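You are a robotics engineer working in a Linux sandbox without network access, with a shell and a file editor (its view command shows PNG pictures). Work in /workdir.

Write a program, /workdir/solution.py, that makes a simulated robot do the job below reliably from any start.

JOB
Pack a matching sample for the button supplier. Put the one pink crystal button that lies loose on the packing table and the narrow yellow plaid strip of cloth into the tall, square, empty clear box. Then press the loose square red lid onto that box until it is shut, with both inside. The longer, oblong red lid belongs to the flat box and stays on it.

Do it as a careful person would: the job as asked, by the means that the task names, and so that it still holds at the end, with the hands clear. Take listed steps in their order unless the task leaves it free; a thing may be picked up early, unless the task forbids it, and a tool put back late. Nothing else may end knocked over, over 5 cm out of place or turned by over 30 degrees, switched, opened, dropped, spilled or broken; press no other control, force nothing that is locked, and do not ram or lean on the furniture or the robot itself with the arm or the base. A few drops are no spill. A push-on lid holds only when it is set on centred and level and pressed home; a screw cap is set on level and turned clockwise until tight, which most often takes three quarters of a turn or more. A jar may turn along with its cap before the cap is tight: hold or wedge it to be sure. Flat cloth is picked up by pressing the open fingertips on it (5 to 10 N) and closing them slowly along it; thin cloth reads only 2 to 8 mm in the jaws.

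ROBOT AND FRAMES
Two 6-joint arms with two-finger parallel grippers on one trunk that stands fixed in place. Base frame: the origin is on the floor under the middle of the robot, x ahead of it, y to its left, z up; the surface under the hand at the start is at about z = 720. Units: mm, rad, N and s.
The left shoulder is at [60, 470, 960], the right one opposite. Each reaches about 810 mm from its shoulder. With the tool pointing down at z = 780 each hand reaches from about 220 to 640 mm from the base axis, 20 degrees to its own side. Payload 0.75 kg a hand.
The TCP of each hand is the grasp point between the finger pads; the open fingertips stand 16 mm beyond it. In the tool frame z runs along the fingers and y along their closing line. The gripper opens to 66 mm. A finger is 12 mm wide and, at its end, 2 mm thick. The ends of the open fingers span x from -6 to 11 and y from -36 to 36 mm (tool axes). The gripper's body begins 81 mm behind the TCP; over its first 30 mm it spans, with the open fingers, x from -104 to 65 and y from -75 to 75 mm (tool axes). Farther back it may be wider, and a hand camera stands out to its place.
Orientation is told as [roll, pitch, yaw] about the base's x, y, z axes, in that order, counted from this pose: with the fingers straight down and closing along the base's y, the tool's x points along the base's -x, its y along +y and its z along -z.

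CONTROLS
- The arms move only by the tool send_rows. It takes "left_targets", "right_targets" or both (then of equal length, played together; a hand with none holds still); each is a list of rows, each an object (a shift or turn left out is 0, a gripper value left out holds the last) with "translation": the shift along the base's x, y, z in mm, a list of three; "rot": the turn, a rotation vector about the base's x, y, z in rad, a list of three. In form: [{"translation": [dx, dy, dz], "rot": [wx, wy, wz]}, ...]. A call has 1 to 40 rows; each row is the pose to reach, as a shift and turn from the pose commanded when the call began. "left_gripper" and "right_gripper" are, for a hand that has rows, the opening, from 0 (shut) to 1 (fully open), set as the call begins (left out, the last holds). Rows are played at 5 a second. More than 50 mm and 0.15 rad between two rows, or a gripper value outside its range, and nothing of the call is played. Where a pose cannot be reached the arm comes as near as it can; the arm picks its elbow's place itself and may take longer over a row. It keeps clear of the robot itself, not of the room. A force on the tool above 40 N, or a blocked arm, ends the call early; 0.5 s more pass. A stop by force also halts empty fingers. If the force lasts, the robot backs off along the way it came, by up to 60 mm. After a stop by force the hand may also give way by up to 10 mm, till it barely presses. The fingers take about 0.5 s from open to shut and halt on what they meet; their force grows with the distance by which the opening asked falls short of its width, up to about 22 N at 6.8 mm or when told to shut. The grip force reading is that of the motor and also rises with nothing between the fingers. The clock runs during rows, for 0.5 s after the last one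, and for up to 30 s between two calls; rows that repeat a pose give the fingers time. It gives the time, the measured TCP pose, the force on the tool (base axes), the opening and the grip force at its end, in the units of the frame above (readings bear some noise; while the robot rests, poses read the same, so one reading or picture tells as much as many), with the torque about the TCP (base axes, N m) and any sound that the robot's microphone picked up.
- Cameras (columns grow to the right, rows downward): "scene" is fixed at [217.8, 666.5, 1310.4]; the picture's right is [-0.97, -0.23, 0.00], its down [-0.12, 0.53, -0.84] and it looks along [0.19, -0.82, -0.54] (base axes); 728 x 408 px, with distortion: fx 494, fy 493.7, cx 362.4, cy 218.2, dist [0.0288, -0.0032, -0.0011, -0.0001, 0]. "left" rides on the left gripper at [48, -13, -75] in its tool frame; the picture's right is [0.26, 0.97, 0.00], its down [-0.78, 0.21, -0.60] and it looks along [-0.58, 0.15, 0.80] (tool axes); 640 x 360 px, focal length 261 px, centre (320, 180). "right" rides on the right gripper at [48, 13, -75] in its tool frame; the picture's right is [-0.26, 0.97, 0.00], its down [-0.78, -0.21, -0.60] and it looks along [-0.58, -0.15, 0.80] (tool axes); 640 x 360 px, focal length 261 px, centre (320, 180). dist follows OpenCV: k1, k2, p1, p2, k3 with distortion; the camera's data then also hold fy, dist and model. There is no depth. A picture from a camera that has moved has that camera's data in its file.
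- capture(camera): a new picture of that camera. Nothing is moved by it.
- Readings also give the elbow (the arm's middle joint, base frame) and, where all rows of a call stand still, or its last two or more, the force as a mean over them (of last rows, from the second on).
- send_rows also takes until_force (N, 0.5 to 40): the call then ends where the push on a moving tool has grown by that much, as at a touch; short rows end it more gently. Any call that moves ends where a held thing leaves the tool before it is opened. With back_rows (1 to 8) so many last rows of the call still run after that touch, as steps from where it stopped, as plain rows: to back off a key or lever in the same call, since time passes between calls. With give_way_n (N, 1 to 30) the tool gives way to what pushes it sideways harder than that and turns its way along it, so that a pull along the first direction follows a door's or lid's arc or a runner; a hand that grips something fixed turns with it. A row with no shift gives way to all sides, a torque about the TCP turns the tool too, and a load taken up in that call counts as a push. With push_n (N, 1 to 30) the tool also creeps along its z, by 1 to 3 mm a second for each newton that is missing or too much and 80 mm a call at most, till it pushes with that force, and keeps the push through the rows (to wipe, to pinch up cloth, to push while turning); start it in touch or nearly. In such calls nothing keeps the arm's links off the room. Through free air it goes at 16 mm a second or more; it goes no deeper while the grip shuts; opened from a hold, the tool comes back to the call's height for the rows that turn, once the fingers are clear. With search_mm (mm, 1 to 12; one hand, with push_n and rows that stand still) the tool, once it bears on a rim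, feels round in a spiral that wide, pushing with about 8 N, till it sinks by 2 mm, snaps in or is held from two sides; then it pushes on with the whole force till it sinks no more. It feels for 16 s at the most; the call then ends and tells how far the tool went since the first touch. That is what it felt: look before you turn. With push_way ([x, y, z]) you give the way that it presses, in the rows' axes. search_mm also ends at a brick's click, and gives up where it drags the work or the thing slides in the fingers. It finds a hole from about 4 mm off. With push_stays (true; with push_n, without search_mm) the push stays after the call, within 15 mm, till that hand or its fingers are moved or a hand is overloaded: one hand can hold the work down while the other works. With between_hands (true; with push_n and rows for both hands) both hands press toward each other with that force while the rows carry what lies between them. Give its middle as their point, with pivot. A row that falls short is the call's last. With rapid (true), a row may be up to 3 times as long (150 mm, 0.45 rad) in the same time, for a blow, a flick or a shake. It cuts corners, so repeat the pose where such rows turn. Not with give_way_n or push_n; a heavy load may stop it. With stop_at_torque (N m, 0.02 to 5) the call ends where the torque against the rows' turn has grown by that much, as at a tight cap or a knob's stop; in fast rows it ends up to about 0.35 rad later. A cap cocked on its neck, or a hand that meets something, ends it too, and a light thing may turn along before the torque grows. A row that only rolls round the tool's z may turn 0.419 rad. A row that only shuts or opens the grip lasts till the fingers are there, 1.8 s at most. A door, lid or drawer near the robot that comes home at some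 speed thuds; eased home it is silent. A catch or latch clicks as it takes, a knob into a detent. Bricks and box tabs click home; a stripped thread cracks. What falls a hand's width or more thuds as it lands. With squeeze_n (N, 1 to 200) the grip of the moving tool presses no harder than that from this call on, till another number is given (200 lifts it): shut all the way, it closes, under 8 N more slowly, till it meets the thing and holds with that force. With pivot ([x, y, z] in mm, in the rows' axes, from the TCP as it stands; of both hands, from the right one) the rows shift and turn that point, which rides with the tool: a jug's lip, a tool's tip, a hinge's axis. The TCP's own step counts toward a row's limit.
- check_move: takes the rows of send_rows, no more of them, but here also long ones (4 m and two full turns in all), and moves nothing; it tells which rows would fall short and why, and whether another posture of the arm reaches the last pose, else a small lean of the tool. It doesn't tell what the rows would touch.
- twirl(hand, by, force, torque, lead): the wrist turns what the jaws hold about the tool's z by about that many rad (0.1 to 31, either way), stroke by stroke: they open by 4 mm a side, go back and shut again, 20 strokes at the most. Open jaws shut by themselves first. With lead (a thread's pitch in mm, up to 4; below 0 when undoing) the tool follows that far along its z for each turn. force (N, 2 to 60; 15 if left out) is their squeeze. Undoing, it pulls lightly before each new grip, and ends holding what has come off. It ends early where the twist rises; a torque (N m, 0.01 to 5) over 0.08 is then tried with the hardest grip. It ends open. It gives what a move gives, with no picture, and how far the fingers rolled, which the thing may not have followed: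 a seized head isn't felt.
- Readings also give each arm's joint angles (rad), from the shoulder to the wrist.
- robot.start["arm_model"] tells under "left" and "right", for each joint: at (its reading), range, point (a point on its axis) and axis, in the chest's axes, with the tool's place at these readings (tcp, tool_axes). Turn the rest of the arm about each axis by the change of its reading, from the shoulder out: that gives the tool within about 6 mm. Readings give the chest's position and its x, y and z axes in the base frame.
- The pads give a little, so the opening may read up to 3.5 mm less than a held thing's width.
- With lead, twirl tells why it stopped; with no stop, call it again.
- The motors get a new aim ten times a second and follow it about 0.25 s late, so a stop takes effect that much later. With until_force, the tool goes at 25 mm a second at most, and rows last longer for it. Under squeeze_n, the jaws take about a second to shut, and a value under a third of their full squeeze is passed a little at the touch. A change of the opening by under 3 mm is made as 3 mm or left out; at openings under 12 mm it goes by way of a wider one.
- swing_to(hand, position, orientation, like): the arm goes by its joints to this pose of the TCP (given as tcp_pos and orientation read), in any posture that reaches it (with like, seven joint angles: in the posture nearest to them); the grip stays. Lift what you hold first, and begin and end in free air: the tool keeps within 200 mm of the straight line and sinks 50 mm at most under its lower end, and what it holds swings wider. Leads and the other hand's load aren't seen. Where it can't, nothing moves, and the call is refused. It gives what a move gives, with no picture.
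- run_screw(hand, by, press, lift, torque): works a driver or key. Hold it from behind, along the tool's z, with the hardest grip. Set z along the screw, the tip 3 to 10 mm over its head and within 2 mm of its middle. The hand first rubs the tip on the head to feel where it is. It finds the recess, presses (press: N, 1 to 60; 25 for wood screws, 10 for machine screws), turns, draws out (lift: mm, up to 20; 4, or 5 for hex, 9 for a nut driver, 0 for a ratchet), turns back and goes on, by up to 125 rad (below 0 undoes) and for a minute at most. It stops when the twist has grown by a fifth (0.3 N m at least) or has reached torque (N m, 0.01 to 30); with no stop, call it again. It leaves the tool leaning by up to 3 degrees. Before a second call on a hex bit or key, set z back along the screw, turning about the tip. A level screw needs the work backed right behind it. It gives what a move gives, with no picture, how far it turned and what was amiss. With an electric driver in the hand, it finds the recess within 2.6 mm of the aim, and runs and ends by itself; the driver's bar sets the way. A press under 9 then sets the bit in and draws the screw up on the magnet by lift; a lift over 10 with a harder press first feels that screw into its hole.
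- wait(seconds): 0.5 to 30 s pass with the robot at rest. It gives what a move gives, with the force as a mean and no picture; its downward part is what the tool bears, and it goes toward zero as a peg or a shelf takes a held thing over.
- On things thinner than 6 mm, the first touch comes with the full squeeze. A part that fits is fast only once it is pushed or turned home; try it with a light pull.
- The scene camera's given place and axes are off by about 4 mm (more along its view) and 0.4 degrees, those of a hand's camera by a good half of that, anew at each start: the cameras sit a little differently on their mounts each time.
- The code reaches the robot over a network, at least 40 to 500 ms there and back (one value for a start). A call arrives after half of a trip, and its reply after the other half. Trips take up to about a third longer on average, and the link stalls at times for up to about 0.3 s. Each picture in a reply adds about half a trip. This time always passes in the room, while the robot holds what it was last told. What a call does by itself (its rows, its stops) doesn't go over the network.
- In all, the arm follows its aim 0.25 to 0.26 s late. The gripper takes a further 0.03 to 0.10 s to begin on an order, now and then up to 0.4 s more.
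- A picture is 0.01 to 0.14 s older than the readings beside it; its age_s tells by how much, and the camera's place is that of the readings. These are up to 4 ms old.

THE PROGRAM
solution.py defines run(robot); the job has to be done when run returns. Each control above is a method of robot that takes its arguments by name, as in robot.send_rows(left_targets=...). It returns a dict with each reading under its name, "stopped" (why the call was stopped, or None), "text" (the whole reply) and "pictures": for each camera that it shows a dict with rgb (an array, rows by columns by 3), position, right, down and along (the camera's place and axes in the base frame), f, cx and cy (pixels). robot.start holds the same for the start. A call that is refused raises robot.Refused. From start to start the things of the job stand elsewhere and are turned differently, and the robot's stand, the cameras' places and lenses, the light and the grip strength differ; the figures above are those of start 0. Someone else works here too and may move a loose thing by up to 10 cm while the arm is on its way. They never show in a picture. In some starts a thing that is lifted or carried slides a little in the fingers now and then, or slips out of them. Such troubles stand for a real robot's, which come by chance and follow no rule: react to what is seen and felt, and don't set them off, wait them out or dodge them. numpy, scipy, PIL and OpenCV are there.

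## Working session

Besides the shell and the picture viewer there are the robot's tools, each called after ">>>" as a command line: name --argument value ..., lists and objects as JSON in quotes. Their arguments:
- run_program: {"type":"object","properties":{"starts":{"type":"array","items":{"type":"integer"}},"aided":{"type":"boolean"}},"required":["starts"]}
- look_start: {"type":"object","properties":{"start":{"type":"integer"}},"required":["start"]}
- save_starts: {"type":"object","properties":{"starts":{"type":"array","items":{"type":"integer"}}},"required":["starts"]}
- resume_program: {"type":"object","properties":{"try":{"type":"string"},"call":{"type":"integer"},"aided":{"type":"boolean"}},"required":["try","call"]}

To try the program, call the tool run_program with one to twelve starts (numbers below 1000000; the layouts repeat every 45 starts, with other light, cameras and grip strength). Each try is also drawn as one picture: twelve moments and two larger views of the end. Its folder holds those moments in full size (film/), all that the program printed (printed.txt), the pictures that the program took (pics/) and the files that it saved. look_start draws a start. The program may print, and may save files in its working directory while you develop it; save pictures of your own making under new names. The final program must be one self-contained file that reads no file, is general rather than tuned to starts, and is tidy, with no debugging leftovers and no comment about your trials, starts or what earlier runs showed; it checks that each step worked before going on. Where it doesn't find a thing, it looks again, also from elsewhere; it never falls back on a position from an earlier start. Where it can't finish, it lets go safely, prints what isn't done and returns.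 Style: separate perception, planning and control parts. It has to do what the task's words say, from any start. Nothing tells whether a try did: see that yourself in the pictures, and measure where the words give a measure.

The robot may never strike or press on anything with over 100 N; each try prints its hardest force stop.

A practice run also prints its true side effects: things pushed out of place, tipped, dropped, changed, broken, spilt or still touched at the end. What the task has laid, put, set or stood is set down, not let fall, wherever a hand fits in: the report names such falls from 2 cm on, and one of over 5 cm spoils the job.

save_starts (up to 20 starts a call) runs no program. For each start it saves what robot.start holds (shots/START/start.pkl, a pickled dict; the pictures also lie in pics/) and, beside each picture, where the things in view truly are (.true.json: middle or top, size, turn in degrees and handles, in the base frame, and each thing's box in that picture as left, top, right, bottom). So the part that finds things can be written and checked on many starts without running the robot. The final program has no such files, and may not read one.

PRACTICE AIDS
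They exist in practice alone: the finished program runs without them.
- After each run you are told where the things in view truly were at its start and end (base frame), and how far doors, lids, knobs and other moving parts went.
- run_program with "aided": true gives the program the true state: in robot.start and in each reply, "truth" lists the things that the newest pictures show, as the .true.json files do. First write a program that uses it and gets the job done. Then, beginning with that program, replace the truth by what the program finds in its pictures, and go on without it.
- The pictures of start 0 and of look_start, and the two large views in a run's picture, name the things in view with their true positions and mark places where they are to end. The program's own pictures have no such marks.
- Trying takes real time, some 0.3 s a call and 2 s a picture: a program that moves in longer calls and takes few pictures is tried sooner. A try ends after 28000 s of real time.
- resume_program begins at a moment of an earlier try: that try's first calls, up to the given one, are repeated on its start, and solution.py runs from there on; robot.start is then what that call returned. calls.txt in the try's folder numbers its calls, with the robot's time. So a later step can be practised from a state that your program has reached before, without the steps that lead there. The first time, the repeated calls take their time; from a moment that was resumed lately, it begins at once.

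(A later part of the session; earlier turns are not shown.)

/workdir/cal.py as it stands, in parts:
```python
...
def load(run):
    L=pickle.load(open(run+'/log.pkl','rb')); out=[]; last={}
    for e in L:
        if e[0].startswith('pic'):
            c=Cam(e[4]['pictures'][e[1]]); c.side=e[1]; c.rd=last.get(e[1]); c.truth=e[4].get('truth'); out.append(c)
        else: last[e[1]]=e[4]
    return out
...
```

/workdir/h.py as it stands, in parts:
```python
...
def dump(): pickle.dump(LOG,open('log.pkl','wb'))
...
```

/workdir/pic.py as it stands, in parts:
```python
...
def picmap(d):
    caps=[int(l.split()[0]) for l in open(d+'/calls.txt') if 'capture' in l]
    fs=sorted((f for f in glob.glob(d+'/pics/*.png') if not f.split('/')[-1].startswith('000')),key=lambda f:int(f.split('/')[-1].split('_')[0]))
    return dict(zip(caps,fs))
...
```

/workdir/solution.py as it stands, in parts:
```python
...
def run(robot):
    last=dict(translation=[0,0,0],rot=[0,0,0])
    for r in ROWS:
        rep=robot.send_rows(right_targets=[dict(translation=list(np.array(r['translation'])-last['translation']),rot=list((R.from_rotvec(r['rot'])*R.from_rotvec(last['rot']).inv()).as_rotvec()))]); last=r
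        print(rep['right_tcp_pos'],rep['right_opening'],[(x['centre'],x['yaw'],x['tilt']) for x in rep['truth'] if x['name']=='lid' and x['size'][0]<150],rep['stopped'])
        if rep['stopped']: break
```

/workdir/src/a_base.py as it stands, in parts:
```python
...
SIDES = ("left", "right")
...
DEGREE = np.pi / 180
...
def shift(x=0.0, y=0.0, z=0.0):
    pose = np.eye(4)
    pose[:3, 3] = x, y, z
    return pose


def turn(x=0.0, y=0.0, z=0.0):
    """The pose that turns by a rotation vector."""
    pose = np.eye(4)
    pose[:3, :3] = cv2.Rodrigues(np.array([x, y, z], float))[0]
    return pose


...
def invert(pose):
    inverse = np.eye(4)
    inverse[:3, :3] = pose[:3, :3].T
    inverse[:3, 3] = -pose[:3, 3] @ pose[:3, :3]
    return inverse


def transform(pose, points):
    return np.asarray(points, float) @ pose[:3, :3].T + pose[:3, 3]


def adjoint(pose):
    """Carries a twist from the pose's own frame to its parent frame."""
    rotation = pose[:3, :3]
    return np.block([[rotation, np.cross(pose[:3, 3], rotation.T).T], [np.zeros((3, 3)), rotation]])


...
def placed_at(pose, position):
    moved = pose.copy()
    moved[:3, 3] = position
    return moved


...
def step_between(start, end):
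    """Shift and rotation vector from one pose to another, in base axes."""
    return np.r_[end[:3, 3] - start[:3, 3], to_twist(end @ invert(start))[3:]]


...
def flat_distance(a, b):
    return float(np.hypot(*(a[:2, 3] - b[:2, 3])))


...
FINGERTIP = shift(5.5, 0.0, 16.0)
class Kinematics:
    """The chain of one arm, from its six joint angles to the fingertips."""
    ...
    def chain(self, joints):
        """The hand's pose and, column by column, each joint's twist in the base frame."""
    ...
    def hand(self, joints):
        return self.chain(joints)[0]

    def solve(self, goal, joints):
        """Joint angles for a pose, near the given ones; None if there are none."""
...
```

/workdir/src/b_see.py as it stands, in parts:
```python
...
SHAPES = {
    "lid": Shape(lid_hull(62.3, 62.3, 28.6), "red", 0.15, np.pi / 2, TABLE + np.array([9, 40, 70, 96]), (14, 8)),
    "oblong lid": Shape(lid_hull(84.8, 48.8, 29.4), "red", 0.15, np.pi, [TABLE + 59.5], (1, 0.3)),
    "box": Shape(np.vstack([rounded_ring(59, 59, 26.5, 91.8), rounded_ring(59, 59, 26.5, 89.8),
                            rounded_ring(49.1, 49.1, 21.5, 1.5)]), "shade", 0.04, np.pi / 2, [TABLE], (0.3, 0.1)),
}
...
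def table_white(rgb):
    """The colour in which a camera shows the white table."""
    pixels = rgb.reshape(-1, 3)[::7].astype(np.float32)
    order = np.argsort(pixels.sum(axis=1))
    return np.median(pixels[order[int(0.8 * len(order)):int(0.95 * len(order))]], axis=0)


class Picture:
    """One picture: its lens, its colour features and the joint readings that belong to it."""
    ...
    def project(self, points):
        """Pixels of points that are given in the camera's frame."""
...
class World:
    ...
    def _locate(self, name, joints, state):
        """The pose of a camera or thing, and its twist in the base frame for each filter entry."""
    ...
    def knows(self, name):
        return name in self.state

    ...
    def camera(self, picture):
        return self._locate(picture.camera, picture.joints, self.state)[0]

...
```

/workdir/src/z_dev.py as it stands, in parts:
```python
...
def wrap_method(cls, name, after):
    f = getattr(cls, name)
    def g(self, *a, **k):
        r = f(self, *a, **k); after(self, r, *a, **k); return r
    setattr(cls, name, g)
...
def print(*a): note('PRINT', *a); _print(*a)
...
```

```bash
cd /workdir && sed -n 328,350p src/e_job.py; cat sag.py; cat rp.py; cat pic.py; cat dbg.py; cat ev.sh; ls runs
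```

```text
                raise Mishap("the strip is no longer where it was")
        arm.approach(grasp, (24, 10))
        arm.touch_down(grasp, 3 if load is BUTTON else 7)
        for opening in (0,) if load is BUTTON else (22, 14, 0):
            arm.grip(opening)
        self.held = side, load
        self.check_hold()
        arm.withdraw(35)
        self.check_hold()

    def deposit(self):
        """Carries the held thing over the box, lowers it to the floor and lets go."""
        side, load = self.held
        arm, watcher = self.arms[side], other_side(side)
        box = self.watch_box(watcher)
        offset = (0, 0, 0)
        for _ in range(TRIES):
            inside = self.planner.release_pose(side, box, arm.pose(), 14 if load is BUTTON else 21, offset)
            if inside is None:
                self.set_down()
                raise Mishap("the box is out of this hand's reach")
            above = self.planner.eased(side, placed_at(inside, [*inside[:2, 3], load.carry_height]))
            self.travel(side, above, load.carry_height, pace=22)
import pickle,glob
exec(open('src/a_base.py').read())
np.set_printoptions(suppress=True,precision=2,linewidth=200)
D=[]
for d in sorted(glob.glob('runs/02[23]*')):
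    L=pickle.load(open(d+'/log.pkl','rb')); st=L[0][2]; ch={k:Kinematics(st,k) for k in SIDES}
    jq=lambda r,k:np.array(r[k+'_joint angles'])[Kinematics.JOINTS]
    cmd={k:ch[k].hand(jq(st,k)) for k in SIDES}; cq={k:jq(st,k) for k in SIDES}; prev=dict(cq)
    ok={k:True for k in SIDES}
    for i,(kind,kw,r) in enumerate(L):
        if kind!='send': continue
        k='left' if 'left_targets' in kw else 'right'; row=kw[k+'_targets'][-1]
        if r['stopped']: ok[k]=False
        if not ok[k]: continue
        # rows are relative to the TCP
        tcp=cmd[k]@invert(FINGERTIP); tcp=placed_at(turn(*row['rot'])@tcp,tcp[:3,3]+row['translation']); cmd[k]=tcp@FINGERTIP
        q=jq(r,k); c=ch[k].solve(cmd[k],q); pose,tw=ch[k].chain(q); p=np.array(r[k+'_tcp_pos'])
        W=np.r_[r[k+'_force'],np.array(r[k+'_moment'])*1000+np.cross(p,r[k+'_force'])]; tau=tw.T@W/1000
        if c is not None: D.append((d[5:],i,k,q,c-q,tau,q-prev[k],pose,tw,ch[k],r[k+'_opening'],np.array(r[k+'_force'])))
        prev[k]=q
pickle.dump([x[:9]+x[10:] for x in D],open('sag.pkl','wb'))
for d in sorted({x[0] for x in D})[:12]:
    for k in SIDES:
        S=[x for x in D if x[0]==d and x[2]==k]; E=np.array([x[4] for x in S])/DEGREE; T=np.array([x[5] for x in S])
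        print(d,k[0],len(S),'slope deg/Nm',np.array([np.polyfit(T[:,j],E[:,j],1)[0] for j in range(6)]),'icpt',np.array([np.polyfit(T[:,j],E[:,j],1)[1] for j in range(6)]),'res',np.array([np.std(E[:,j]-np.polyval(np.polyfit(T[:,j],E[:,j],1),T[:,j])) for j in range(6)]))
# python3 rp.py RUN call1 call2 ... : replays the run with the solution it was run with (sol.py), draws fits at the given capture calls, and pickles world snapshots
import sys,pickle,os,glob,copy
run_dir=os.path.abspath(sorted(glob.glob(f'runs/{sys.argv[1]}*'))[0]); want=[int(x) for x in sys.argv[2:] if x.isdigit()]
src=[x for x in sys.argv[2:] if x.endswith('.py')]
log=pickle.load(open(run_dir+'/log.pkl','rb'))
exec(open(src[0] if src else run_dir+'/solution.py').read()); exec(open('dbg.py').read())
from pic import picmap
PM=picmap(run_dir)
def fat(rep,i):
    rep=dict(rep); rep['pictures']={k:{**v,'rgb':cv2.imread(PM[i] if i else f'{run_dir}/pics/000_{k}.png')[...,::-1].copy()} for k,v in rep.get('pictures',{}).items()}; return rep
class Done(BaseException): pass
class Fake:
    replay=True
    class Refused(Exception): pass
    def __init__(s): s.i=0; s.start=fat(log[0][2],0)
    def nxt(s,kind):
        s.i+=1
        if s.i>max(want)+1 or s.i>=len(log): raise Done()
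        if log[s.i][0]!=kind: print('DIVERGED at',s.i); raise Done()
        s.last=fat(log[s.i][2],s.i); return s.last
    def send_rows(s,**k): return s.nxt('send')
    def capture(s,**k): return s.nxt('cap')
F=Fake(); ims=[]; _b=World.begin
def begin(w,p):
    _b(w,p)
    if F.i in want:
        rgb=F.last['pictures'][p.camera]['rgb']; im=drawfit(p,rgb,w,[n for n in SHAPES if n!='oblong lid'],zoom=2,half=None)
        im=cv2.resize(im,(1280,720)); cv2.putText(im,str(F.i),(5,30),0,1,(0,255,255),2); ims.append(im)
World.begin=begin
os.makedirs('/tmp/rp',exist_ok=True); os.chdir('/tmp/rp')
try: run(F)
except Done: pass
os.chdir('/workdir')
if ims: tile([cv2.resize(i,(800,450),interpolation=cv2.INTER_AREA) for i in ims] if len(ims)>1 else ims,'v/rp.png',2 if len(ims)>1 else 1)
# python3 pic.py RUN scale call1 call2 ... -> v/a.png (raw pictures of these capture calls)
import sys,glob,cv2,numpy as np
def picmap(d):
    caps=[int(l.split()[0]) for l in open(d+'/calls.txt') if 'capture' in l]
    fs=sorted((f for f in glob.glob(d+'/pics/*.png') if not f.split('/')[-1].startswith('000')),key=lambda f:int(f.split('/')[-1].split('_')[0]))
    return dict(zip(caps,fs))
if __name__=='__main__':
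    d=sorted(glob.glob(f'runs/{sys.argv[1]}*'))[0]; m=picmap(d); s=float(sys.argv[2]); ims=[]
    for c in sys.argv[3:]:
        im=cv2.resize(cv2.imread(m[int(c)]),(int(640*s),int(360*s)),interpolation=cv2.INTER_CUBIC); cv2.putText(im,c,(5,20),0,.6,(0,255,255),2); ims.append(im)
    cols=max(1,min(len(ims),int(1600/(640*s)))); ims+=[ims[0]*0]*(-len(ims)%cols)
    cv2.imwrite('v/a.png',np.vstack([np.hstack(ims[i:i+cols]) for i in range(0,len(ims),cols)]))
def drawfit(p,rgb,W,names,zoom=3,half=70,centre=None):
    im=cv2.resize(np.ascontiguousarray(rgb[...,::-1]),None,fx=zoom,fy=zoom,interpolation=cv2.INTER_CUBIC); cs=[]
    for nm in names:
        if not W.knows(nm): continue
        f=W.match(p,nm); view=f.view if f is not None else W._view(p,nm,W.state)[0]
        if view[2,3]<40: continue
        pts,px,n=silhouette(p,SHAPES[nm],view,160); tol=max(0.9,0.8*p.focal[0]/np.linalg.norm(view[:3,3])); fo,hi,d=find_edges(p,SHAPES[nm],px,n,int(np.ceil(2*max(1,tol/1.5))))
        cs.append(px.mean(0))
        for q,a,b,c in zip(px,fo,hi,d):
            col=(255,0,0) if b else (0,255,0) if a and abs(c)<tol else (0,255,255) if a else (255,0,255)
            if abs(q).max()<2000: cv2.circle(im,tuple(int(v) for v in (q+.5)*zoom),1,col,-1)
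    if half is None: return im
    c=np.clip(cs[0] if centre is None else centre,half,np.array(rgb.shape[1::-1])-half).astype(int)
    return im[(c[1]-half)*zoom:(c[1]+half)*zoom,(c[0]-half)*zoom:(c[0]+half)*zoom]
def tile(ims,out,cols):
    ims=list(ims)+[ims[0]*0]*(-len(ims)%cols)
    cv2.imwrite(out,np.vstack([np.hstack(ims[i:i+cols]) for i in range(0,len(ims),cols)]))
#!/bin/bash
# ev.sh RUN from to : events between call numbers, shortened
f=$(ls -d /workdir/runs/$1 /workdir/runs/$1* 2>/dev/null|head -1)/events.txt
awk -v a=${2:-0} -v b=${3:-99999} '{ if (match($0,/#[0-9]+/)) n=substr($0,RSTART+1,RLENGTH-1)+0; if (n>=a && n<=b) print }' $f | sed -E 's/ +/ /g; s/\[ /[/g; s/ \]/]/g; s/\.0([],]| )/\1/g; s/, /,/g' | cut -c1-${4:-200}
002_start1
005_start0
006_start0
007_start13
007_start18
007_start19
008_start13
009_start13
009_start18
010_start13
011_start13
012_start13
013_start13
014_start13
015_start13
016_start13
017_start13
018_start13
019_start13
020_start13
021_start0
021_start1
021_start11
021_start13
021_start37
022_start0
022_start1
022_start11
022_start37
023_start16
023_start29
023_start30
023_start38
023_start39
023_start41
023_start43
023_start6
024_start16
```

```bash
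cd /workdir && python3 sag.py 2>&1 | cut -c1-190; cat runs/023_start16/calls.txt | head -20
```

```text
022_start0 l 80 slope deg/Nm [-0.06 -0.3  -0.11 -0.32  0.04  1.79] icpt [ 0.05  0.48 -1.21 -0.15  0.33  0.08] res [0.36 0.97 0.84 0.83 0.78 0.73]
022_start0 r 38 slope deg/Nm [-0.23 -0.19 -0.14  0.83  0.15  1.42] icpt [ 0.26 -0.03 -0.04 -0.57 -0.67  0.28] res [0.29 1.1  1.05 0.49 1.25 0.37]
022_start1 l 83 slope deg/Nm [-0.34 -0.23 -0.08  0.07 -0.03 -3.77] icpt [ 0.02  0.02 -0.41  0.11 -0.28 -0.14] res [0.44 0.9  0.83 0.84 1.15 0.8 ]
022_start1 r 27 slope deg/Nm [ 0.15 -0.13 -0.15 -0.08  0.08  4.94] icpt [ 0.65 -0.21  0.53 -0.98 -1.68  0.81] res [0.22 1.18 0.49 0.79 0.91 0.71]
022_start11 l 71 slope deg/Nm [-0.07 -0.22 -0.1   0.19  0.03  1.53] icpt [ 0.19  0.75 -1.15 -0.25  0.33  0.05] res [0.32 1.11 1.21 0.77 0.98 0.61]
022_start11 r 63 slope deg/Nm [ 0.   -0.2  -0.13  0.02  0.07 -9.98] icpt [ 0.24  0.12 -0.82 -0.9  -0.2   0.56] res [0.28 0.94 0.59 0.94 0.62 0.84]
022_start37 l 78 slope deg/Nm [-0.15 -0.28 -0.09  0.1   0.01 -0.43] icpt [ 0.11  0.3  -0.83 -0.22  0.36  0.16] res [0.31 1.   0.85 0.77 0.7  0.66]
022_start37 r 38 slope deg/Nm [ 0.1  -0.31 -0.21  1.5   0.24  2.63] icpt [ 0.43  0.07 -0.26 -0.79 -0.86  0.66] res [0.38 1.06 1.26 0.59 1.53 0.68]
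023_start16 l 125 slope deg/Nm [-0.3  -0.27 -0.1  -0.22  0.04  0.35] icpt [ 0.14  0.48 -0.71 -0.32 -0.21  0.41] res [0.38 0.84 0.85 1.23 0.73 1.19]
023_start16 r 25 slope deg/Nm [-0.23 -0.25 -0.18  0.92  0.26 -3.93] icpt [ 0.33  0.16 -0.12 -0.49 -0.56  0.18] res [0.38 1.11 1.15 0.45 1.31 0.47]
023_start29 l 84 slope deg/Nm [-0.3  -0.31 -0.1   0.32  0.01  3.59] icpt [ 0.2   0.3  -0.65 -0.44 -0.1   0.53] res [0.32 0.82 0.69 0.73 0.91 0.64]
023_start29 r 39 slope deg/Nm [-0.16 -0.18 -0.17  0.66  0.19  0.86] icpt [ 0.44  0.1  -0.16 -0.73 -0.91  0.51] res [0.4  1.16 1.08 0.45 1.39 0.49]
023_start30 l 40 slope deg/Nm [-0.2  -0.2  -0.07 -0.32  0.03 -4.43] icpt [ 0.03  0.11 -0.41  0.11 -0.29 -0.11] res [0.43 1.   0.69 1.02 0.66 0.74]
023_start30 r 7 slope deg/Nm [  0.28   0.73  -0.17  -0.07   0.13 -15.34] icpt [ 0.4  -0.94  0.87 -0.74 -0.95  0.65] res [0.24 1.03 0.73 0.61 1.12 0.29]
023_start38 l 58 slope deg/Nm [-0.15 -0.32 -0.06  1.61 -0.04 -3.53] icpt [ 0.24  0.34 -0.35 -0.7  -0.5   0.51] res [0.33 0.92 1.09 0.64 1.13 0.66]
023_start38 r 66 slope deg/Nm [-0.24 -0.18 -0.15  0.32  0.12 -0.75] icpt [ 0.25  0.05 -0.63 -0.61 -0.1   0.42] res [0.26 0.85 0.58 0.55 0.66 0.55]
023_start39 l 20 slope deg/Nm [-0.07 -0.12 -0.09 -0.3   0.    6.44] icpt [ 0.18  0.23 -0.07 -0.07 -1.06 -0.01] res [0.43 0.91 0.67 1.12 1.26 1.16]
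023_start39 r 38 slope deg/Nm [-0.01 -0.24 -0.11 -0.56  0.07 -0.11] icpt [ 0.24 -0.15  0.19 -0.43 -0.84  0.29] res [0.31 0.94 0.57 0.71 0.8  0.71]
023_start41 l 80 slope deg/Nm [-0.12 -0.23 -0.1   0.47  0.04 -7.1 ] icpt [ 0.31  0.31 -0.78 -0.87 -0.18  0.8 ] res [0.31 1.13 1.06 0.87 1.05 0.95]
023_start41 r 38 slope deg/Nm [-0.28 -0.3  -0.1   0.65  0.1   0.68] icpt [ 0.2  -0.26  0.22 -0.44 -0.87  0.27] res [0.28 1.17 1.36 0.5  1.69 0.34]
023_start43 l 31 slope deg/Nm [-0.03 -0.26 -0.06 -0.86 -0.04 -6.53] icpt [ 0.35  0.23 -0.49 -0.8   0.07  0.63] res [0.29 1.12 0.87 0.52 0.8  0.6 ]
023_start43 r 25 slope deg/Nm [-0.19 -0.23 -0.11  1.44  0.06  0.38] icpt [ 0.59 -0.78  0.98 -0.99 -1.65  0.53] res [0.28 1.13 0.63 0.64 1.09 0.59]
023_start6 l 56 slope deg/Nm [-0.09 -0.31 -0.06  0.01 -0.03  6.27] icpt [ 0.28  0.25 -0.54 -0.65 -0.15  0.48] res [0.39 1.05 1.23 0.9  1.02 0.81]
023_start6 r 78 slope deg/Nm [-0.32 -0.25 -0.13 -0.14  0.11 -0.74] icpt [ 0.14  0.07 -0.59 -0.11 -0.02  0.06] res [0.27 0.92 0.88 0.49 1.14 0.41]
1 2.2 s send_rows
2 4.4 s send_rows
3 4.5 s capture
4 6.9 s send_rows
5 7.0 s capture
6 10.2 s send_rows
7 10.3 s capture
8 14.1 s send_rows
9 14.2 s capture
10 18.9 s send_rows
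11 19.0 s capture
12 22.4 s send_rows
13 22.5 s capture
14 26.2 s send_rows
15 29.8 s send_rows
16 29.9 s capture
17 32.3 s send_rows
18 32.4 s capture
19 35.2 s send_rows
20 35.3 s capture
```

```bash
cd /workdir && cat > sag2.py <<'E'
import pickle,glob
exec(open('src/a_base.py').read())
np.set_printoptions(suppress=True,precision=2,linewidth=200)
FR=np.array([0.15, 1.15, 0.35, 0.15, 0.25, 0.2]) * DEGREE
ALL=[]
for d in sorted(glob.glob('runs/02[23]*')):
    L=pickle.load(open(d+'/log.pkl','rb')); st=L[0][2]; ch={k:Kinematics(st,k) for k in SIDES}
    jq=lambda r,k:np.array(r[k+'_joint angles'])[Kinematics.JOINTS]
    for k in SIDES:
        cmd=ch[k].hand(jq(st,k)); prev=jq(st,k); S=[]; fk=[]
        for i,(kind,kw,r) in enumerate(L):
            if kind!='send' or k+'_targets' not in kw: continue
            if r['stopped']: break
            row=kw[k+'_targets'][-1]
            tcp=cmd@invert(FINGERTIP); tcp=placed_at(turn(*row['rot'])@tcp,tcp[:3,3]+row['translation']); cmd=tcp@FINGERTIP
            q=jq(r,k); pose,tw=ch[k].chain(q); c=ch[k].solve(cmd,q)
            fk.append((pose@invert(FINGERTIP))[:3,3]-r[k+'_tcp_pos'])
            if c is not None and pose[2,3]>845 and np.abs(q-prev).max()>0.05: S.append((q,c-q,pose,tw,np.sign(q-prev),cmd))
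            prev=q
        if len(S)<8: continue
        # constant offset of the command in base axes
        A=[];b=[]
        for q,e,pose,tw,sg,cmd in S:
            tcp=(pose@invert(FINGERTIP))[:3,3]; J=adjoint(shift(*-tcp))@tw
            A.append(np.linalg.inv(J)); b.append(e-sg*FR)
        A=np.array(A); b=np.array(b); w=1/np.array([.2,.7,.3,.2,.2,.2])
        M=np.concatenate([A,np.broadcast_to(np.eye(6)[:,[1,2,4]],(len(A),6,3))],axis=2)
        x=np.linalg.lstsq((M*w[:,None]).reshape(-1,9),(b*w).ravel(),rcond=None)[0]
        res=b-M@x
        print(d[5:],k[0],len(S),'fk',np.abs(fk).max(0),'off',x[:3],x[3:6]/DEGREE,'sag',x[6:]/DEGREE,'res',res.std(0)/DEGREE,'o0',np.array(st[k+'_orientation'])/DEGREE)
E
python3 sag2.py
```

```text
022_start0 l 32 fk [1.02 0.75 1.  ] off [-0.54 -0.06 -6.89] [ 0.66 -0.02  0.  ] sag [-0.59 -1.19  0.5 ] res [0.3  1.1  0.8  0.64 0.77 0.54] o0 [ 0.52  0.4  -0.11]
022_start0 r 20 fk [0.52 0.44 0.71] off [ 1.27  1.28 -0.87] [-0.08 -0.91 -0.13] sag [-0.15  0.17 -0.09] res [0.21 1.42 0.87 0.44 0.98 0.33] o0 [-0.52  0.63  0.  ]
022_start1 l 35 fk [0.65 0.71 0.83] off [-1.57 -0.04 -1.93] [0.56 0.02 0.01] sag [-0.31 -0.52 -0.22] res [0.34 0.87 0.69 0.6  0.81 0.53] o0 [ 0.29  0.63 -0.11]
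022_start1 r 16 fk [0.74 0.54 0.47] off [-1.01  2.15 -2.22] [-0.2  -1.16  0.08] sag [-0.02 -0.24 -0.17] res [0.28 1.34 0.8  0.53 0.91 0.33] o0 [-0.69  0.29  0.  ]
022_start11 l 31 fk [0.76 1.03 0.68] off [-0.84 -0.65 -9.01] [ 0.61 -0.53 -0.04] sag [-0.12 -1.55  1.19] res [0.29 1.12 1.12 0.55 1.01 0.5 ] o0 [ 0.69  0.4  -0.11]
022_start11 r 31 fk [0.89 0.63 1.09] off [2.83 1.62 1.52] [-0.28 -0.3   0.04] sag [-0.52  0.44 -0.58] res [0.27 1.2  0.62 0.43 0.56 0.4 ] o0 [-0.29  0.52  0.11]
022_start37 l 32 fk [0.79 0.7  0.96] off [-1.19  0.95 -6.85] [0.72 0.03 0.06] sag [-0.42 -1.08  0.52] res [0.31 0.99 0.91 0.5  0.78 0.45] o0 [ 0.52  0.52 -0.11]
022_start37 r 21 fk [0.6  0.63 0.84] off [ 1.48  3.41 -2.94] [-0.04 -1.04 -0.16] sag [-0.44  0.17 -0.08] res [0.29 1.31 0.96 0.51 1.14 0.36] o0 [-0.57  0.29  0.  ]
023_start16 l 35 fk [0.82 0.82 0.86] off [-0.21 -0.87 -7.89] [ 0.58 -0.56  0.01] sag [-0.46 -0.95  0.7 ] res [0.23 0.87 0.77 0.38 0.77 0.41] o0 [ 0.69  0.4  -0.11]
023_start16 r 15 fk [0.59 0.53 0.73] off [-0.12  1.99 -5.6 ] [-0.4  -0.31 -0.11] sag [-0.55  0.16 -0.16] res [0.27 1.53 0.83 0.47 1.08 0.34] o0 [-0.69  0.29  0.11]
023_start29 l 32 fk [1.   0.69 0.79] off [-0.05 -0.82 -1.85] [ 0.32 -0.36  0.18] sag [-0.13 -0.37  0.11] res [0.3  0.86 0.67 0.52 0.81 0.41] o0 [0.52 0.52 0.  ]
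023_start29 r 22 fk [0.91 0.75 0.72] off [-0.05  2.71 -1.78] [-0.14 -0.74 -0.01] sag [-0.13  0.13 -0.41] res [0.27 1.44 0.91 0.48 1.12 0.28] o0 [-0.52  0.29 -0.06]
023_start30 l 26 fk [0.63 0.65 1.03] off [ 0.79 -2.19 -2.48] [-0.01 -0.6   0.01] sag [-0.38 -0.46  0.45] res [0.28 1.09 0.8  0.74 0.75 0.53] o0 [ 0.4   0.4  -0.11]
023_start38 l 26 fk [0.68 0.87 0.9 ] off [-1.75  1.44 -9.13] [ 0.61 -0.6   0.05] sag [-0.02 -1.71  1.06] res [0.21 1.1  0.82 0.41 0.88 0.37] o0 [0.52 0.57 0.  ]
023_start38 r 32 fk [0.89 0.49 0.87] off [2.52 2.27 0.28] [-0.19 -0.42  0.08] sag [-0.57  0.38 -0.26] res [0.33 0.93 0.59 0.43 0.58 0.52] o0 [-0.29  0.69  0.11]
023_start39 l 14 fk [0.59 0.67 0.62] off [ 0.09 -1.48 -5.54] [ 0.32 -0.66  0.02] sag [-0.52 -0.9   0.72] res [0.25 1.   0.69 0.45 0.71 0.39] o0 [ 0.29  0.4  -0.11]
023_start39 r 24 fk [0.71 0.63 0.92] off [-2.75 -0.67 -5.05] [-0.57 -0.01  0.14] sag [-0.18 -0.66 -0.25] res [0.28 1.35 0.62 0.59 0.76 0.56] o0 [-0.52  0.4   0.23]
023_start41 l 33 fk [0.74 0.76 1.09] off [-1.14 -0.06 -4.46] [ 0.65 -0.48  0.18] sag [-0.46 -1.05  0.3 ] res [0.2  0.97 1.06 0.45 0.9  0.49] o0 [0.63 0.4  0.  ]
023_start41 r 20 fk [0.57 0.56 1.02] off [0.13 1.2  1.39] [-0.02 -0.69  0.01] sag [-0.18  0.64 -0.82] res [0.26 1.53 1.1  0.58 1.41 0.37] o0 [-0.52  0.4   0.11]
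023_start43 l 17 fk [0.72 0.81 0.8 ] off [-2.66  0.96 -5.29] [ 0.83 -0.21  0.1 ] sag [-0.7  -1.17  0.36] res [0.24 0.77 0.8  0.4  0.83 0.5 ] o0 [ 0.52  0.4  -0.11]
023_start43 r 15 fk [0.73 0.47 1.  ] off [-0.7   2.14  0.54] [ 0.04 -1.45  0.04] sag [-0.07  0.11  0.01] res [0.24 1.41 0.87 0.55 1.   0.22] o0 [-0.52  0.4   0.11]
023_start6 l 26 fk [0.91 0.62 0.78] off [ -4.14   1.87 -11.29] [ 0.91 -0.37 -0.04] sag [-0.19 -2.23  1.24] res [0.24 1.04 1.03 0.45 1.01 0.41] o0 [ 0.63  0.29 -0.11]
023_start6 r 32 fk [0.75 0.72 1.08] off [1.13 1.93 1.  ] [-0.15 -0.2  -0.01] sag [-0.59  0.54 -0.61] res [0.29 1.05 0.89 0.5  1.09 0.39] o0 [-0.29  0.46  0.  ]
```

```bash
cd /workdir && cat > sag3.py <<'E'
import pickle,glob
exec(open('src/a_base.py').read())
np.set_printoptions(suppress=True,precision=2,linewidth=200)
d='runs/022_start0'
L=pickle.load(open(d+'/log.pkl','rb')); st=L[0][2]; ch={k:Kinematics(st,k) for k in SIDES}
jq=lambda r,k:np.array(r[k+'_joint angles'])[Kinematics.JOINTS]
k='left'
cmd=ch[k].hand(jq(st,k)); prev=jq(st,k)
for i,(kind,kw,r) in enumerate(L[:75]):
    if kind!='send' or k+'_targets' not in kw: continue
    row=kw[k+'_targets'][-1]
    tcp=cmd@invert(FINGERTIP); tcp=placed_at(turn(*row['rot'])@tcp,tcp[:3,3]+row['translation']); cmd=tcp@FINGERTIP
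    q=jq(r,k); pose,tw=ch[k].chain(q); c=ch[k].solve(cmd,q)
    e=step_between(cmd@invert(FINGERTIP),pose@invert(FINGERTIP))
    print(i,len(kw[k+'_targets']),'q',q,'dq',(q-prev),'c-q',(c-q)/DEGREE,'err',e[:3].round(1)); prev=q
print(L[1][2]['text'])
E
python3 sag3.py
```

```text
1 8 q [ 0.28 -0.38  2.09  0.01  1.42  0.28] dq [-0.59 -0.52  0.83  0.01 -0.33 -0.59] c-q [ 0.35 -0.3   0.35 -0.52 -0.67  0.36] err [-0.6 -0.2  0.5]
15 14 q [1.03 0.65 0.83 0.   1.41 0.03] dq [ 0.75  1.02 -1.25 -0.01 -0.01 -0.25] c-q [ 0.39  0.78 -1.68 -1.15  0.62  0.16] err [-1.6  2.8 -1.8]
17 12 q [ 0.9   0.78  0.81  0.04  1.2  -1.4 ] dq [-0.13  0.13 -0.03  0.04 -0.21 -1.43] c-q [ 0.15 -0.74  1.47 -0.85 -2.81  0.37] err [-3.7  2.7 -1.9]
19 15 q [ 1.21  0.69  1.11 -0.46  1.02  0.29] dq [ 0.31 -0.09  0.31 -0.5  -0.19  1.69] c-q [ 0.28 -1.87 -0.58 -1.09  0.1   0.93] err [ -1.4   3.5 -24.6]
21 11 q [ 1.09  0.73  0.9  -0.05  1.13  0.9 ] dq [-0.12  0.04 -0.21  0.4   0.11  0.61] c-q [-0.29 -1.23 -2.42  0.27  1.25 -0.15] err [ -4.    2.5 -27.6]
23 8 q [0.8  0.51 1.19 0.46 1.15 0.06] dq [-0.28 -0.22  0.29  0.52  0.02 -0.85] c-q [ 0.07 -1.74 -0.71 -0.81  0.63  0.16] err [ -0.3  -1.4 -19.7]
25 5 q [0.73 0.53 1.15 0.01 1.36 0.  ] dq [-0.07  0.02 -0.04 -0.45  0.22 -0.06] c-q [ 0.21  0.98 -1.48 -1.15  0.67  0.41] err [-4.   0.9  0.9]
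27 12 q [ 0.64  0.76  0.82  0.02  1.49 -1.38] dq [-0.09  0.23 -0.33  0.01  0.12 -1.38] c-q [ 0.14 -0.31  0.76 -0.87 -1.85 -0.01] err [-4.   1.   0.6]
29 14 q [ 0.97  0.68  1.09 -0.36  1.33  0.28] dq [ 0.33 -0.08  0.27 -0.39 -0.15  1.66] c-q [ 0.44 -1.48 -0.84 -1.33  0.37  0.92] err [ -2.4   3.3 -20.1]
31 11 q [ 0.81  0.73  0.88 -0.01  1.43  0.88] dq [-0.15  0.05 -0.21  0.35  0.1   0.59] c-q [-0.11 -1.09 -2.45 -0.21  0.94  0.34] err [ -5.1   2.8 -24.3]
33 8 q [0.5  0.57 1.03 0.39 1.52 0.08] dq [-0.31 -0.16  0.15  0.41  0.09 -0.79] c-q [ 0.14  0.19 -1.47 -0.63  0.75  0.1 ] err [-2.3  0.4 -5.2]
35 10 q [ 0.96 -0.1   2.1   0.02  1.15  0.01] dq [ 0.46 -0.67  1.06 -0.37 -0.37 -0.07] c-q [ 0.83 -0.49 -0.09 -1.33 -0.61  1.25] err [-1.4  2.4 -3. ]
37 7 q [0.52 0.31 1.63 0.01 1.24 0.05] dq [-0.44  0.41 -0.47 -0.02  0.09  0.04] c-q [ 0.29  1.15 -1.18 -0.77  0.14  0.73] err [-4.5  2.1  2.9]
39 8 q [ 1.   -0.1   2.13  0.02  1.13  0.04] dq [ 0.48 -0.42  0.49  0.02 -0.11 -0.01] c-q [ 0.62 -0.38 -0.09 -0.79 -0.54  0.72] err [-0.7  2.5 -2.3]
41 9 q [0.75 0.57 1.12 0.01 1.37 0.03] dq [-0.24  0.67 -1.   -0.01  0.23 -0.01] c-q [ 0.25  0.74 -1.23 -1.03  0.16  0.84] err [-3.9  2.1  0.2]
43 14 q [ 0.73  0.86  0.89 -0.01  1.41  1.6 ] dq [-0.03  0.29 -0.23 -0.02  0.04  1.57] c-q [-0.25  1.17 -1.57  0.63  0.73 -0.22] err [-1.9  1.2  3.4]
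45 3 q [0.71 0.87 0.94 0.02 1.36 1.57] dq [-0.02  0.01  0.05  0.02 -0.05 -0.03] c-q [-0.36  1.37 -1.95  0.67  1.04 -0.41] err [-2.7  0.8  3.3]
46 6 q [0.71 0.89 0.96 0.02 1.32 1.58] dq [-0.    0.03  0.02  0.   -0.04  0.01] c-q [-0.39  1.56 -2.54  0.72  1.44 -0.27] err [-3.6  1.3  2.4]
47 4 q [0.7  0.92 0.94 0.02 1.32 1.57] dq [-0.    0.02 -0.02  0.    0.   -0.  ] c-q [-0.31  1.27 -2.54  0.77  0.75 -0.82] err [-5.3  4.  -0.3]
48 2 q [0.7  0.92 0.94 0.02 1.32 1.57] dq [ 0.    0.   -0.    0.   -0.   -0.01] c-q [-0.31  1.27 -2.31  0.77  0.92 -0.54] err [-4.   2.8  0.8]
49 18 q [1.03 0.67 1.41 0.01 1.09 1.9 ] dq [ 0.33 -0.25  0.47 -0.   -0.22  0.33] c-q [-0.16 -1.15 -1.07  0.92  0.32 -0.72] err [ -2.9   7.6 -14.9]
50 2 q [1.03 0.67 1.41 0.01 1.09 1.9 ] dq [ 0.    0.    0.    0.   -0.01  0.  ] c-q [-0.16 -1.15 -1.12  0.92  0.66 -0.83] err [ -2.4   6.9 -15.1]
51 7 q [1.03 0.61 1.35 0.01 1.21 1.91] dq [ 0.   -0.06 -0.05 -0.    0.13  0.01] c-q [-0.43 -1.7  -1.14  0.99 -0.05 -0.98] err [ -5.    7.5 -20.3]
52 17 q [ 1.02  0.47  1.2   0.04  1.49 -0.01] dq [-0.02 -0.14 -0.15  0.03  0.28 -1.91] c-q [ 0.13 -1.37 -1.15 -0.65  0.27  0.03] err [ -2.5   1.9 -17.5]
54 11 q [0.94 0.39 2.06 0.02 0.71 0.16] dq [-0.08 -0.08  0.86 -0.02 -0.78  0.17] c-q [ 0.29  1.54 -0.86 -1.26  0.12  1.22] err [-1.6  0.3  6.9]
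56 3 q [0.95 0.46 2.07 0.02 0.65 0.17] dq [ 0.01  0.07  0.01 -0.   -0.06  0.01] c-q [ 0.51  1.44 -1.1  -1.43  0.29  1.4 ] err [-1.3  2.   5.7]
57 4 q [0.95 0.49 2.06 0.02 0.62 0.17] dq [-0.    0.04 -0.01 -0.   -0.03  0.  ] c-q [ 0.2   1.5  -1.7  -1.4   0.07  1.45] err [-5.6  5.2  4.6]
58 3 q [0.95 0.51 2.06 0.02 0.6  0.17] dq [ 0.    0.01  0.    0.   -0.02  0.  ] c-q [ 0.18  1.46 -0.85 -1.4   0.23  1.29] err [-1.5 -0.7  6.7]
59 2 q [0.95 0.51 2.06 0.02 0.59 0.17] dq [ 0.    0.01  0.    0.   -0.01 -0.  ] c-q [ 0.18  1.56 -1.12 -1.4   0.17  1.4 ] err [-2.6  0.8  6.7]
60 2 q [0.95 0.52 2.06 0.02 0.59 0.17] dq [ 0.    0.01  0.    0.   -0.01  0.  ] c-q [ 0.18  1.67 -1.16 -1.4   0.11  1.4 ] err [-2.6  0.9  7.3]
61 2 q [0.94 0.52 2.06 0.01 0.59 0.17] dq [-0.  0.  0. -0.  0.  0.] c-q [ 0.41  1.67 -1.16 -1.17 -0.01  1.4 ] err [-1.3  2.3  7.3]
62 6 q [0.94 0.42 2.07 0.01 0.69 0.17] dq [-0.  -0.1  0.  -0.   0.1  0. ] c-q [ 0.32 -0.59 -1.   -1.18  0.58  1.29] err [-4.9  5.7 -7. ]
65 13 q [1.06 0.61 1.32 0.01 1.25 0.44] dq [ 0.11  0.19 -0.74  0.    0.56  0.27] c-q [ 0.18  1.2  -2.17 -0.46  1.1   0.53] err [-2.8  5.  -0.1]
67 4 q [1.04 0.65 1.34 0.01 1.18 0.43] dq [-0.01  0.04  0.02  0.   -0.07 -0.01] c-q [-0.14  1.24 -1.18 -0.21  0.42 -0.22] err [-2.9  1.2  5.3]
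68 5 q [1.04 0.72 1.37 0.02 1.08 0.42] dq [-0.01  0.06  0.04  0.01 -0.09 -0.01] c-q [ 0.17  1.17 -1.38 -0.59  0.69 -0.  ] err [-1.6  2.1  4. ]
69 6 q [1.04 0.78 1.39 0.02 1.   0.42] dq [ 0.01  0.06  0.01 -0.01 -0.08 -0.  ] c-q [ 0.42  1.41 -1.74 -0.93  1.02  0.71] err [-0.5  2.8  4.8]
70 5 q [1.04 0.81 1.38 0.01 0.98 0.42] dq [ 0.    0.03 -0.   -0.01 -0.02  0.  ] c-q [ 0.33  1.57 -2.6  -0.67  1.13  0.87] err [-2.7  6.6  2.7]
71 2 q [1.05 0.81 1.38 0.01 0.98 0.43] dq [ 0.  0. -0. -0. -0.  0.] c-q [ 0.22  1.45 -2.49 -0.56  1.25  0.64] err [-2.9  5.7  2.2]
72 12 q [1.04 0.62 1.29 0.01 1.27 0.43] dq [-0.   -0.19 -0.08  0.    0.29  0.01] c-q [-0.04 -1.33 -2.07 -0.23  1.    0.13] err [ -5.4   7.1 -21.9]
time_s: 2.2
left_tcp_pos: [293.5, 399.9, 1019.5]
left_orientation: [-0.014, -0.004, 0.002]
left_force: [11.3, -4.4, 5.1]
left_moment: [0.17, 0.35, 0.03]
left_opening: 66.1
left_finger_force: 0.1
left_joint angles: [0.281, -0.375, 0.0, 2.086, 0.012, 1.424, 0.279]
left_elbow: [8.0, 485.0, 1261.0]
right_tcp_pos: [329.3, -127.3, 997.6]
right_orientation: [-0.007, 0.012, 0.0]
right_force: [3.4, 3.9, 2.5]
right_moment: [-0.25, 0.14, -0.04]
right_opening: 66.1
right_finger_force: 0.0
right_joint angles: [0.902, 0.281, 0.0, 1.403, 0.005, 1.47, 0.901]
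right_elbow: [147.0, -360.0, 1232.0]
left joints allow a turn about the tool's z of: [3.316, -2.793]
chest position: [-0.2, 0.1, 960.2]
chest axes: [[1.0, 0.0, 0.0], [0.0, 1.0, 0.0], [0.0, 0.0, 1.0]]
```

```bash
cd /workdir && cat > mkset.py <<'E'
# replays the truth-seeded runs and stores, for every picture, the camera pose and the true poses
import sys,pickle,os,glob,copy
run_dir=os.path.abspath(sys.argv[1])
log=pickle.load(open(run_dir+'/log.pkl','rb'))
exec(open(run_dir+'/solution.py').read())
from pic import picmap
PM=picmap(run_dir)
def fat(rep,i):
    rep=dict(rep); rep['pictures']={k:{**v,'rgb':cv2.imread(PM[i] if i else f'{run_dir}/pics/000_{k}.png')[...,::-1].copy()} for k,v in rep.get('pictures',{}).items()}; return rep
class Done(BaseException): pass
class Fake:
    class Refused(Exception): pass
    def __init__(s): s.i=0; s.start=fat(log[0][2],0)
    def nxt(s,kind):
        s.i+=1
        if s.i>=len(log): raise Done()
        if log[s.i][0]!=kind: _print('DIVERGED at',s.i); raise Done()
        s.last=fat(log[s.i][2],s.i); return s.last
    def send_rows(s,**k): return s.nxt('send')
    def capture(s,**k): return s.nxt('cap')
F=Fake(); OUT=[]
def rec(j,p):
    w=j.world
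    OUT.append(dict(run=os.path.basename(run_dir),call=F.i,path=PM[F.i],camera=p.camera,data={k:v for k,v in F.last['pictures'][p.camera].items() if k!='rgb'},joints=p.joints,pose=w.camera(p),
      truth=copy.deepcopy(TRUTH),fresh=set(FRESH),things={n:w._locate(n,p.joints,w.state)[0] for n in SHAPES if w.knows(n)},held=j.held and (j.held[0],j.held[1].name),shut=j.shut,packed=set(j.packed),state=dict(w.state),hands={k:a.pose() for k,a in j.arms.items()}))
wrap_method(Job,'observe',lambda j,r,c:rec(j,r[0])); wrap_method(Job,'overview',lambda j,r:rec(j,r))
os.makedirs('/tmp/rp',exist_ok=True); os.chdir('/tmp/rp')
try: run(F)
except Done: pass
os.chdir('/workdir'); os.makedirs('set',exist_ok=True); pickle.dump(OUT,open('set/'+os.path.basename(run_dir)+'.pkl','wb')); _print(run_dir,len(OUT),len(PM))
E
time (ls -d runs/02[23]* | xargs -P2 -n1 python3 mkset.py 2>&1 | grep -v "Trying\|Done:\|Not done")
```

```text
/workdir/runs/022_start0 45 45
/workdir/runs/022_start1 51 51
/workdir/runs/022_start37 47 47
/workdir/runs/022_start11 48 48
/workdir/runs/023_start29 47 47
/workdir/runs/023_start16 58 58
/workdir/runs/023_start30 27 27
/workdir/runs/023_start38 45 45
/workdir/runs/023_start39 51 51
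/workdir/runs/023_start41 47 47
/workdir/runs/023_start43 51 51
/workdir/runs/023_start6 50 50
real	0m29.675s
user	0m54.821s
sys	0m1.506s
```

```bash
cd /workdir && cat > ds.py <<'E'
import pickle,glob,sys,time
exec(open('src/a_base.py').read()); exec(open('src/b_see.py').read())
np.set_printoptions(suppress=True,precision=2,linewidth=200)
SET=[r for f in sorted(glob.glob('set/*.pkl')) for r in pickle.load(open(f,'rb'))]
_W={}
def rgb_of(r): return cv2.imread(r['path'])[...,::-1].copy()
def white_of(r):
    k=(r['run'],r['camera'])
    if k not in _W: _W[k]=table_white(cv2.imread(f"runs/{r['run']}/pics/000_{r['camera']}.png")[...,::-1])
    return _W[k]
def pic_of(r): return Picture(r['camera'],{**r['data'],'rgb':rgb_of(r)},r['joints'],white_of(r))
def tile(ims,out,cols):
    ims=list(ims)+[ims[0]*0]*(-len(ims)%cols)
    cv2.imwrite(out,np.vstack([np.hstack(ims[i:i+cols]) for i in range(0,len(ims),cols)]))
def box_px(r,p=None):
    p=p or pic_of(r); return p.project(transform(invert(r['pose'])@r['things']['box'],SHAPES['box'].hull))
def crop(r,im,size=300,pad=1.35):
    px=box_px(r); c=(px.max(0)+px.min(0))/2; h=(px.max(0)-px.min(0)).max()/2*pad; s=size/(2*h)
    M=np.array([[s,0,size/2-s*c[0]],[0,s,size/2-s*c[1]]]); return cv2.warpAffine(im,M,(size,size),flags=cv2.INTER_CUBIC),M
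def box_views():
    out=[]
    for r in SET:
        if r['camera']=='scene' or 'box' not in r['things'] or 'box' not in r['fresh']: continue
        lid=r['things'].get('lid')
        if lid is not None and flat_distance(lid,r['things']['box'])<30 and lid[2,3]<820: continue
        c=transform(invert(r['pose']),r['things']['box'][:3,3]+[0,0,50]); u=c[:2]/c[2]*r['data']['f']
        if c[2]>80 and abs(u[0])<290 and -150<u[1]<150: out.append(r)
    return out
E
cat > t7.py <<'E'
exec(open('ds.py').read())
V=box_views(); print(len(V))
rs=np.random.RandomState(int(sys.argv[1])); ims=[]
for i in sorted(rs.choice(len(V),20,replace=False)):
    r=V[i]; im,M=crop(r,rgb_of(r)[...,::-1]); im=np.ascontiguousarray(im); cv2.putText(im,f"{i} {r['run'][9:]} {r['call']} {r['camera'][0]}",(3,14),0,.5,(0,160,255),2); ims.append(im)
tile(ims,'v/a.png',5)
E
python3 t7.py 0
```

```text
412
```

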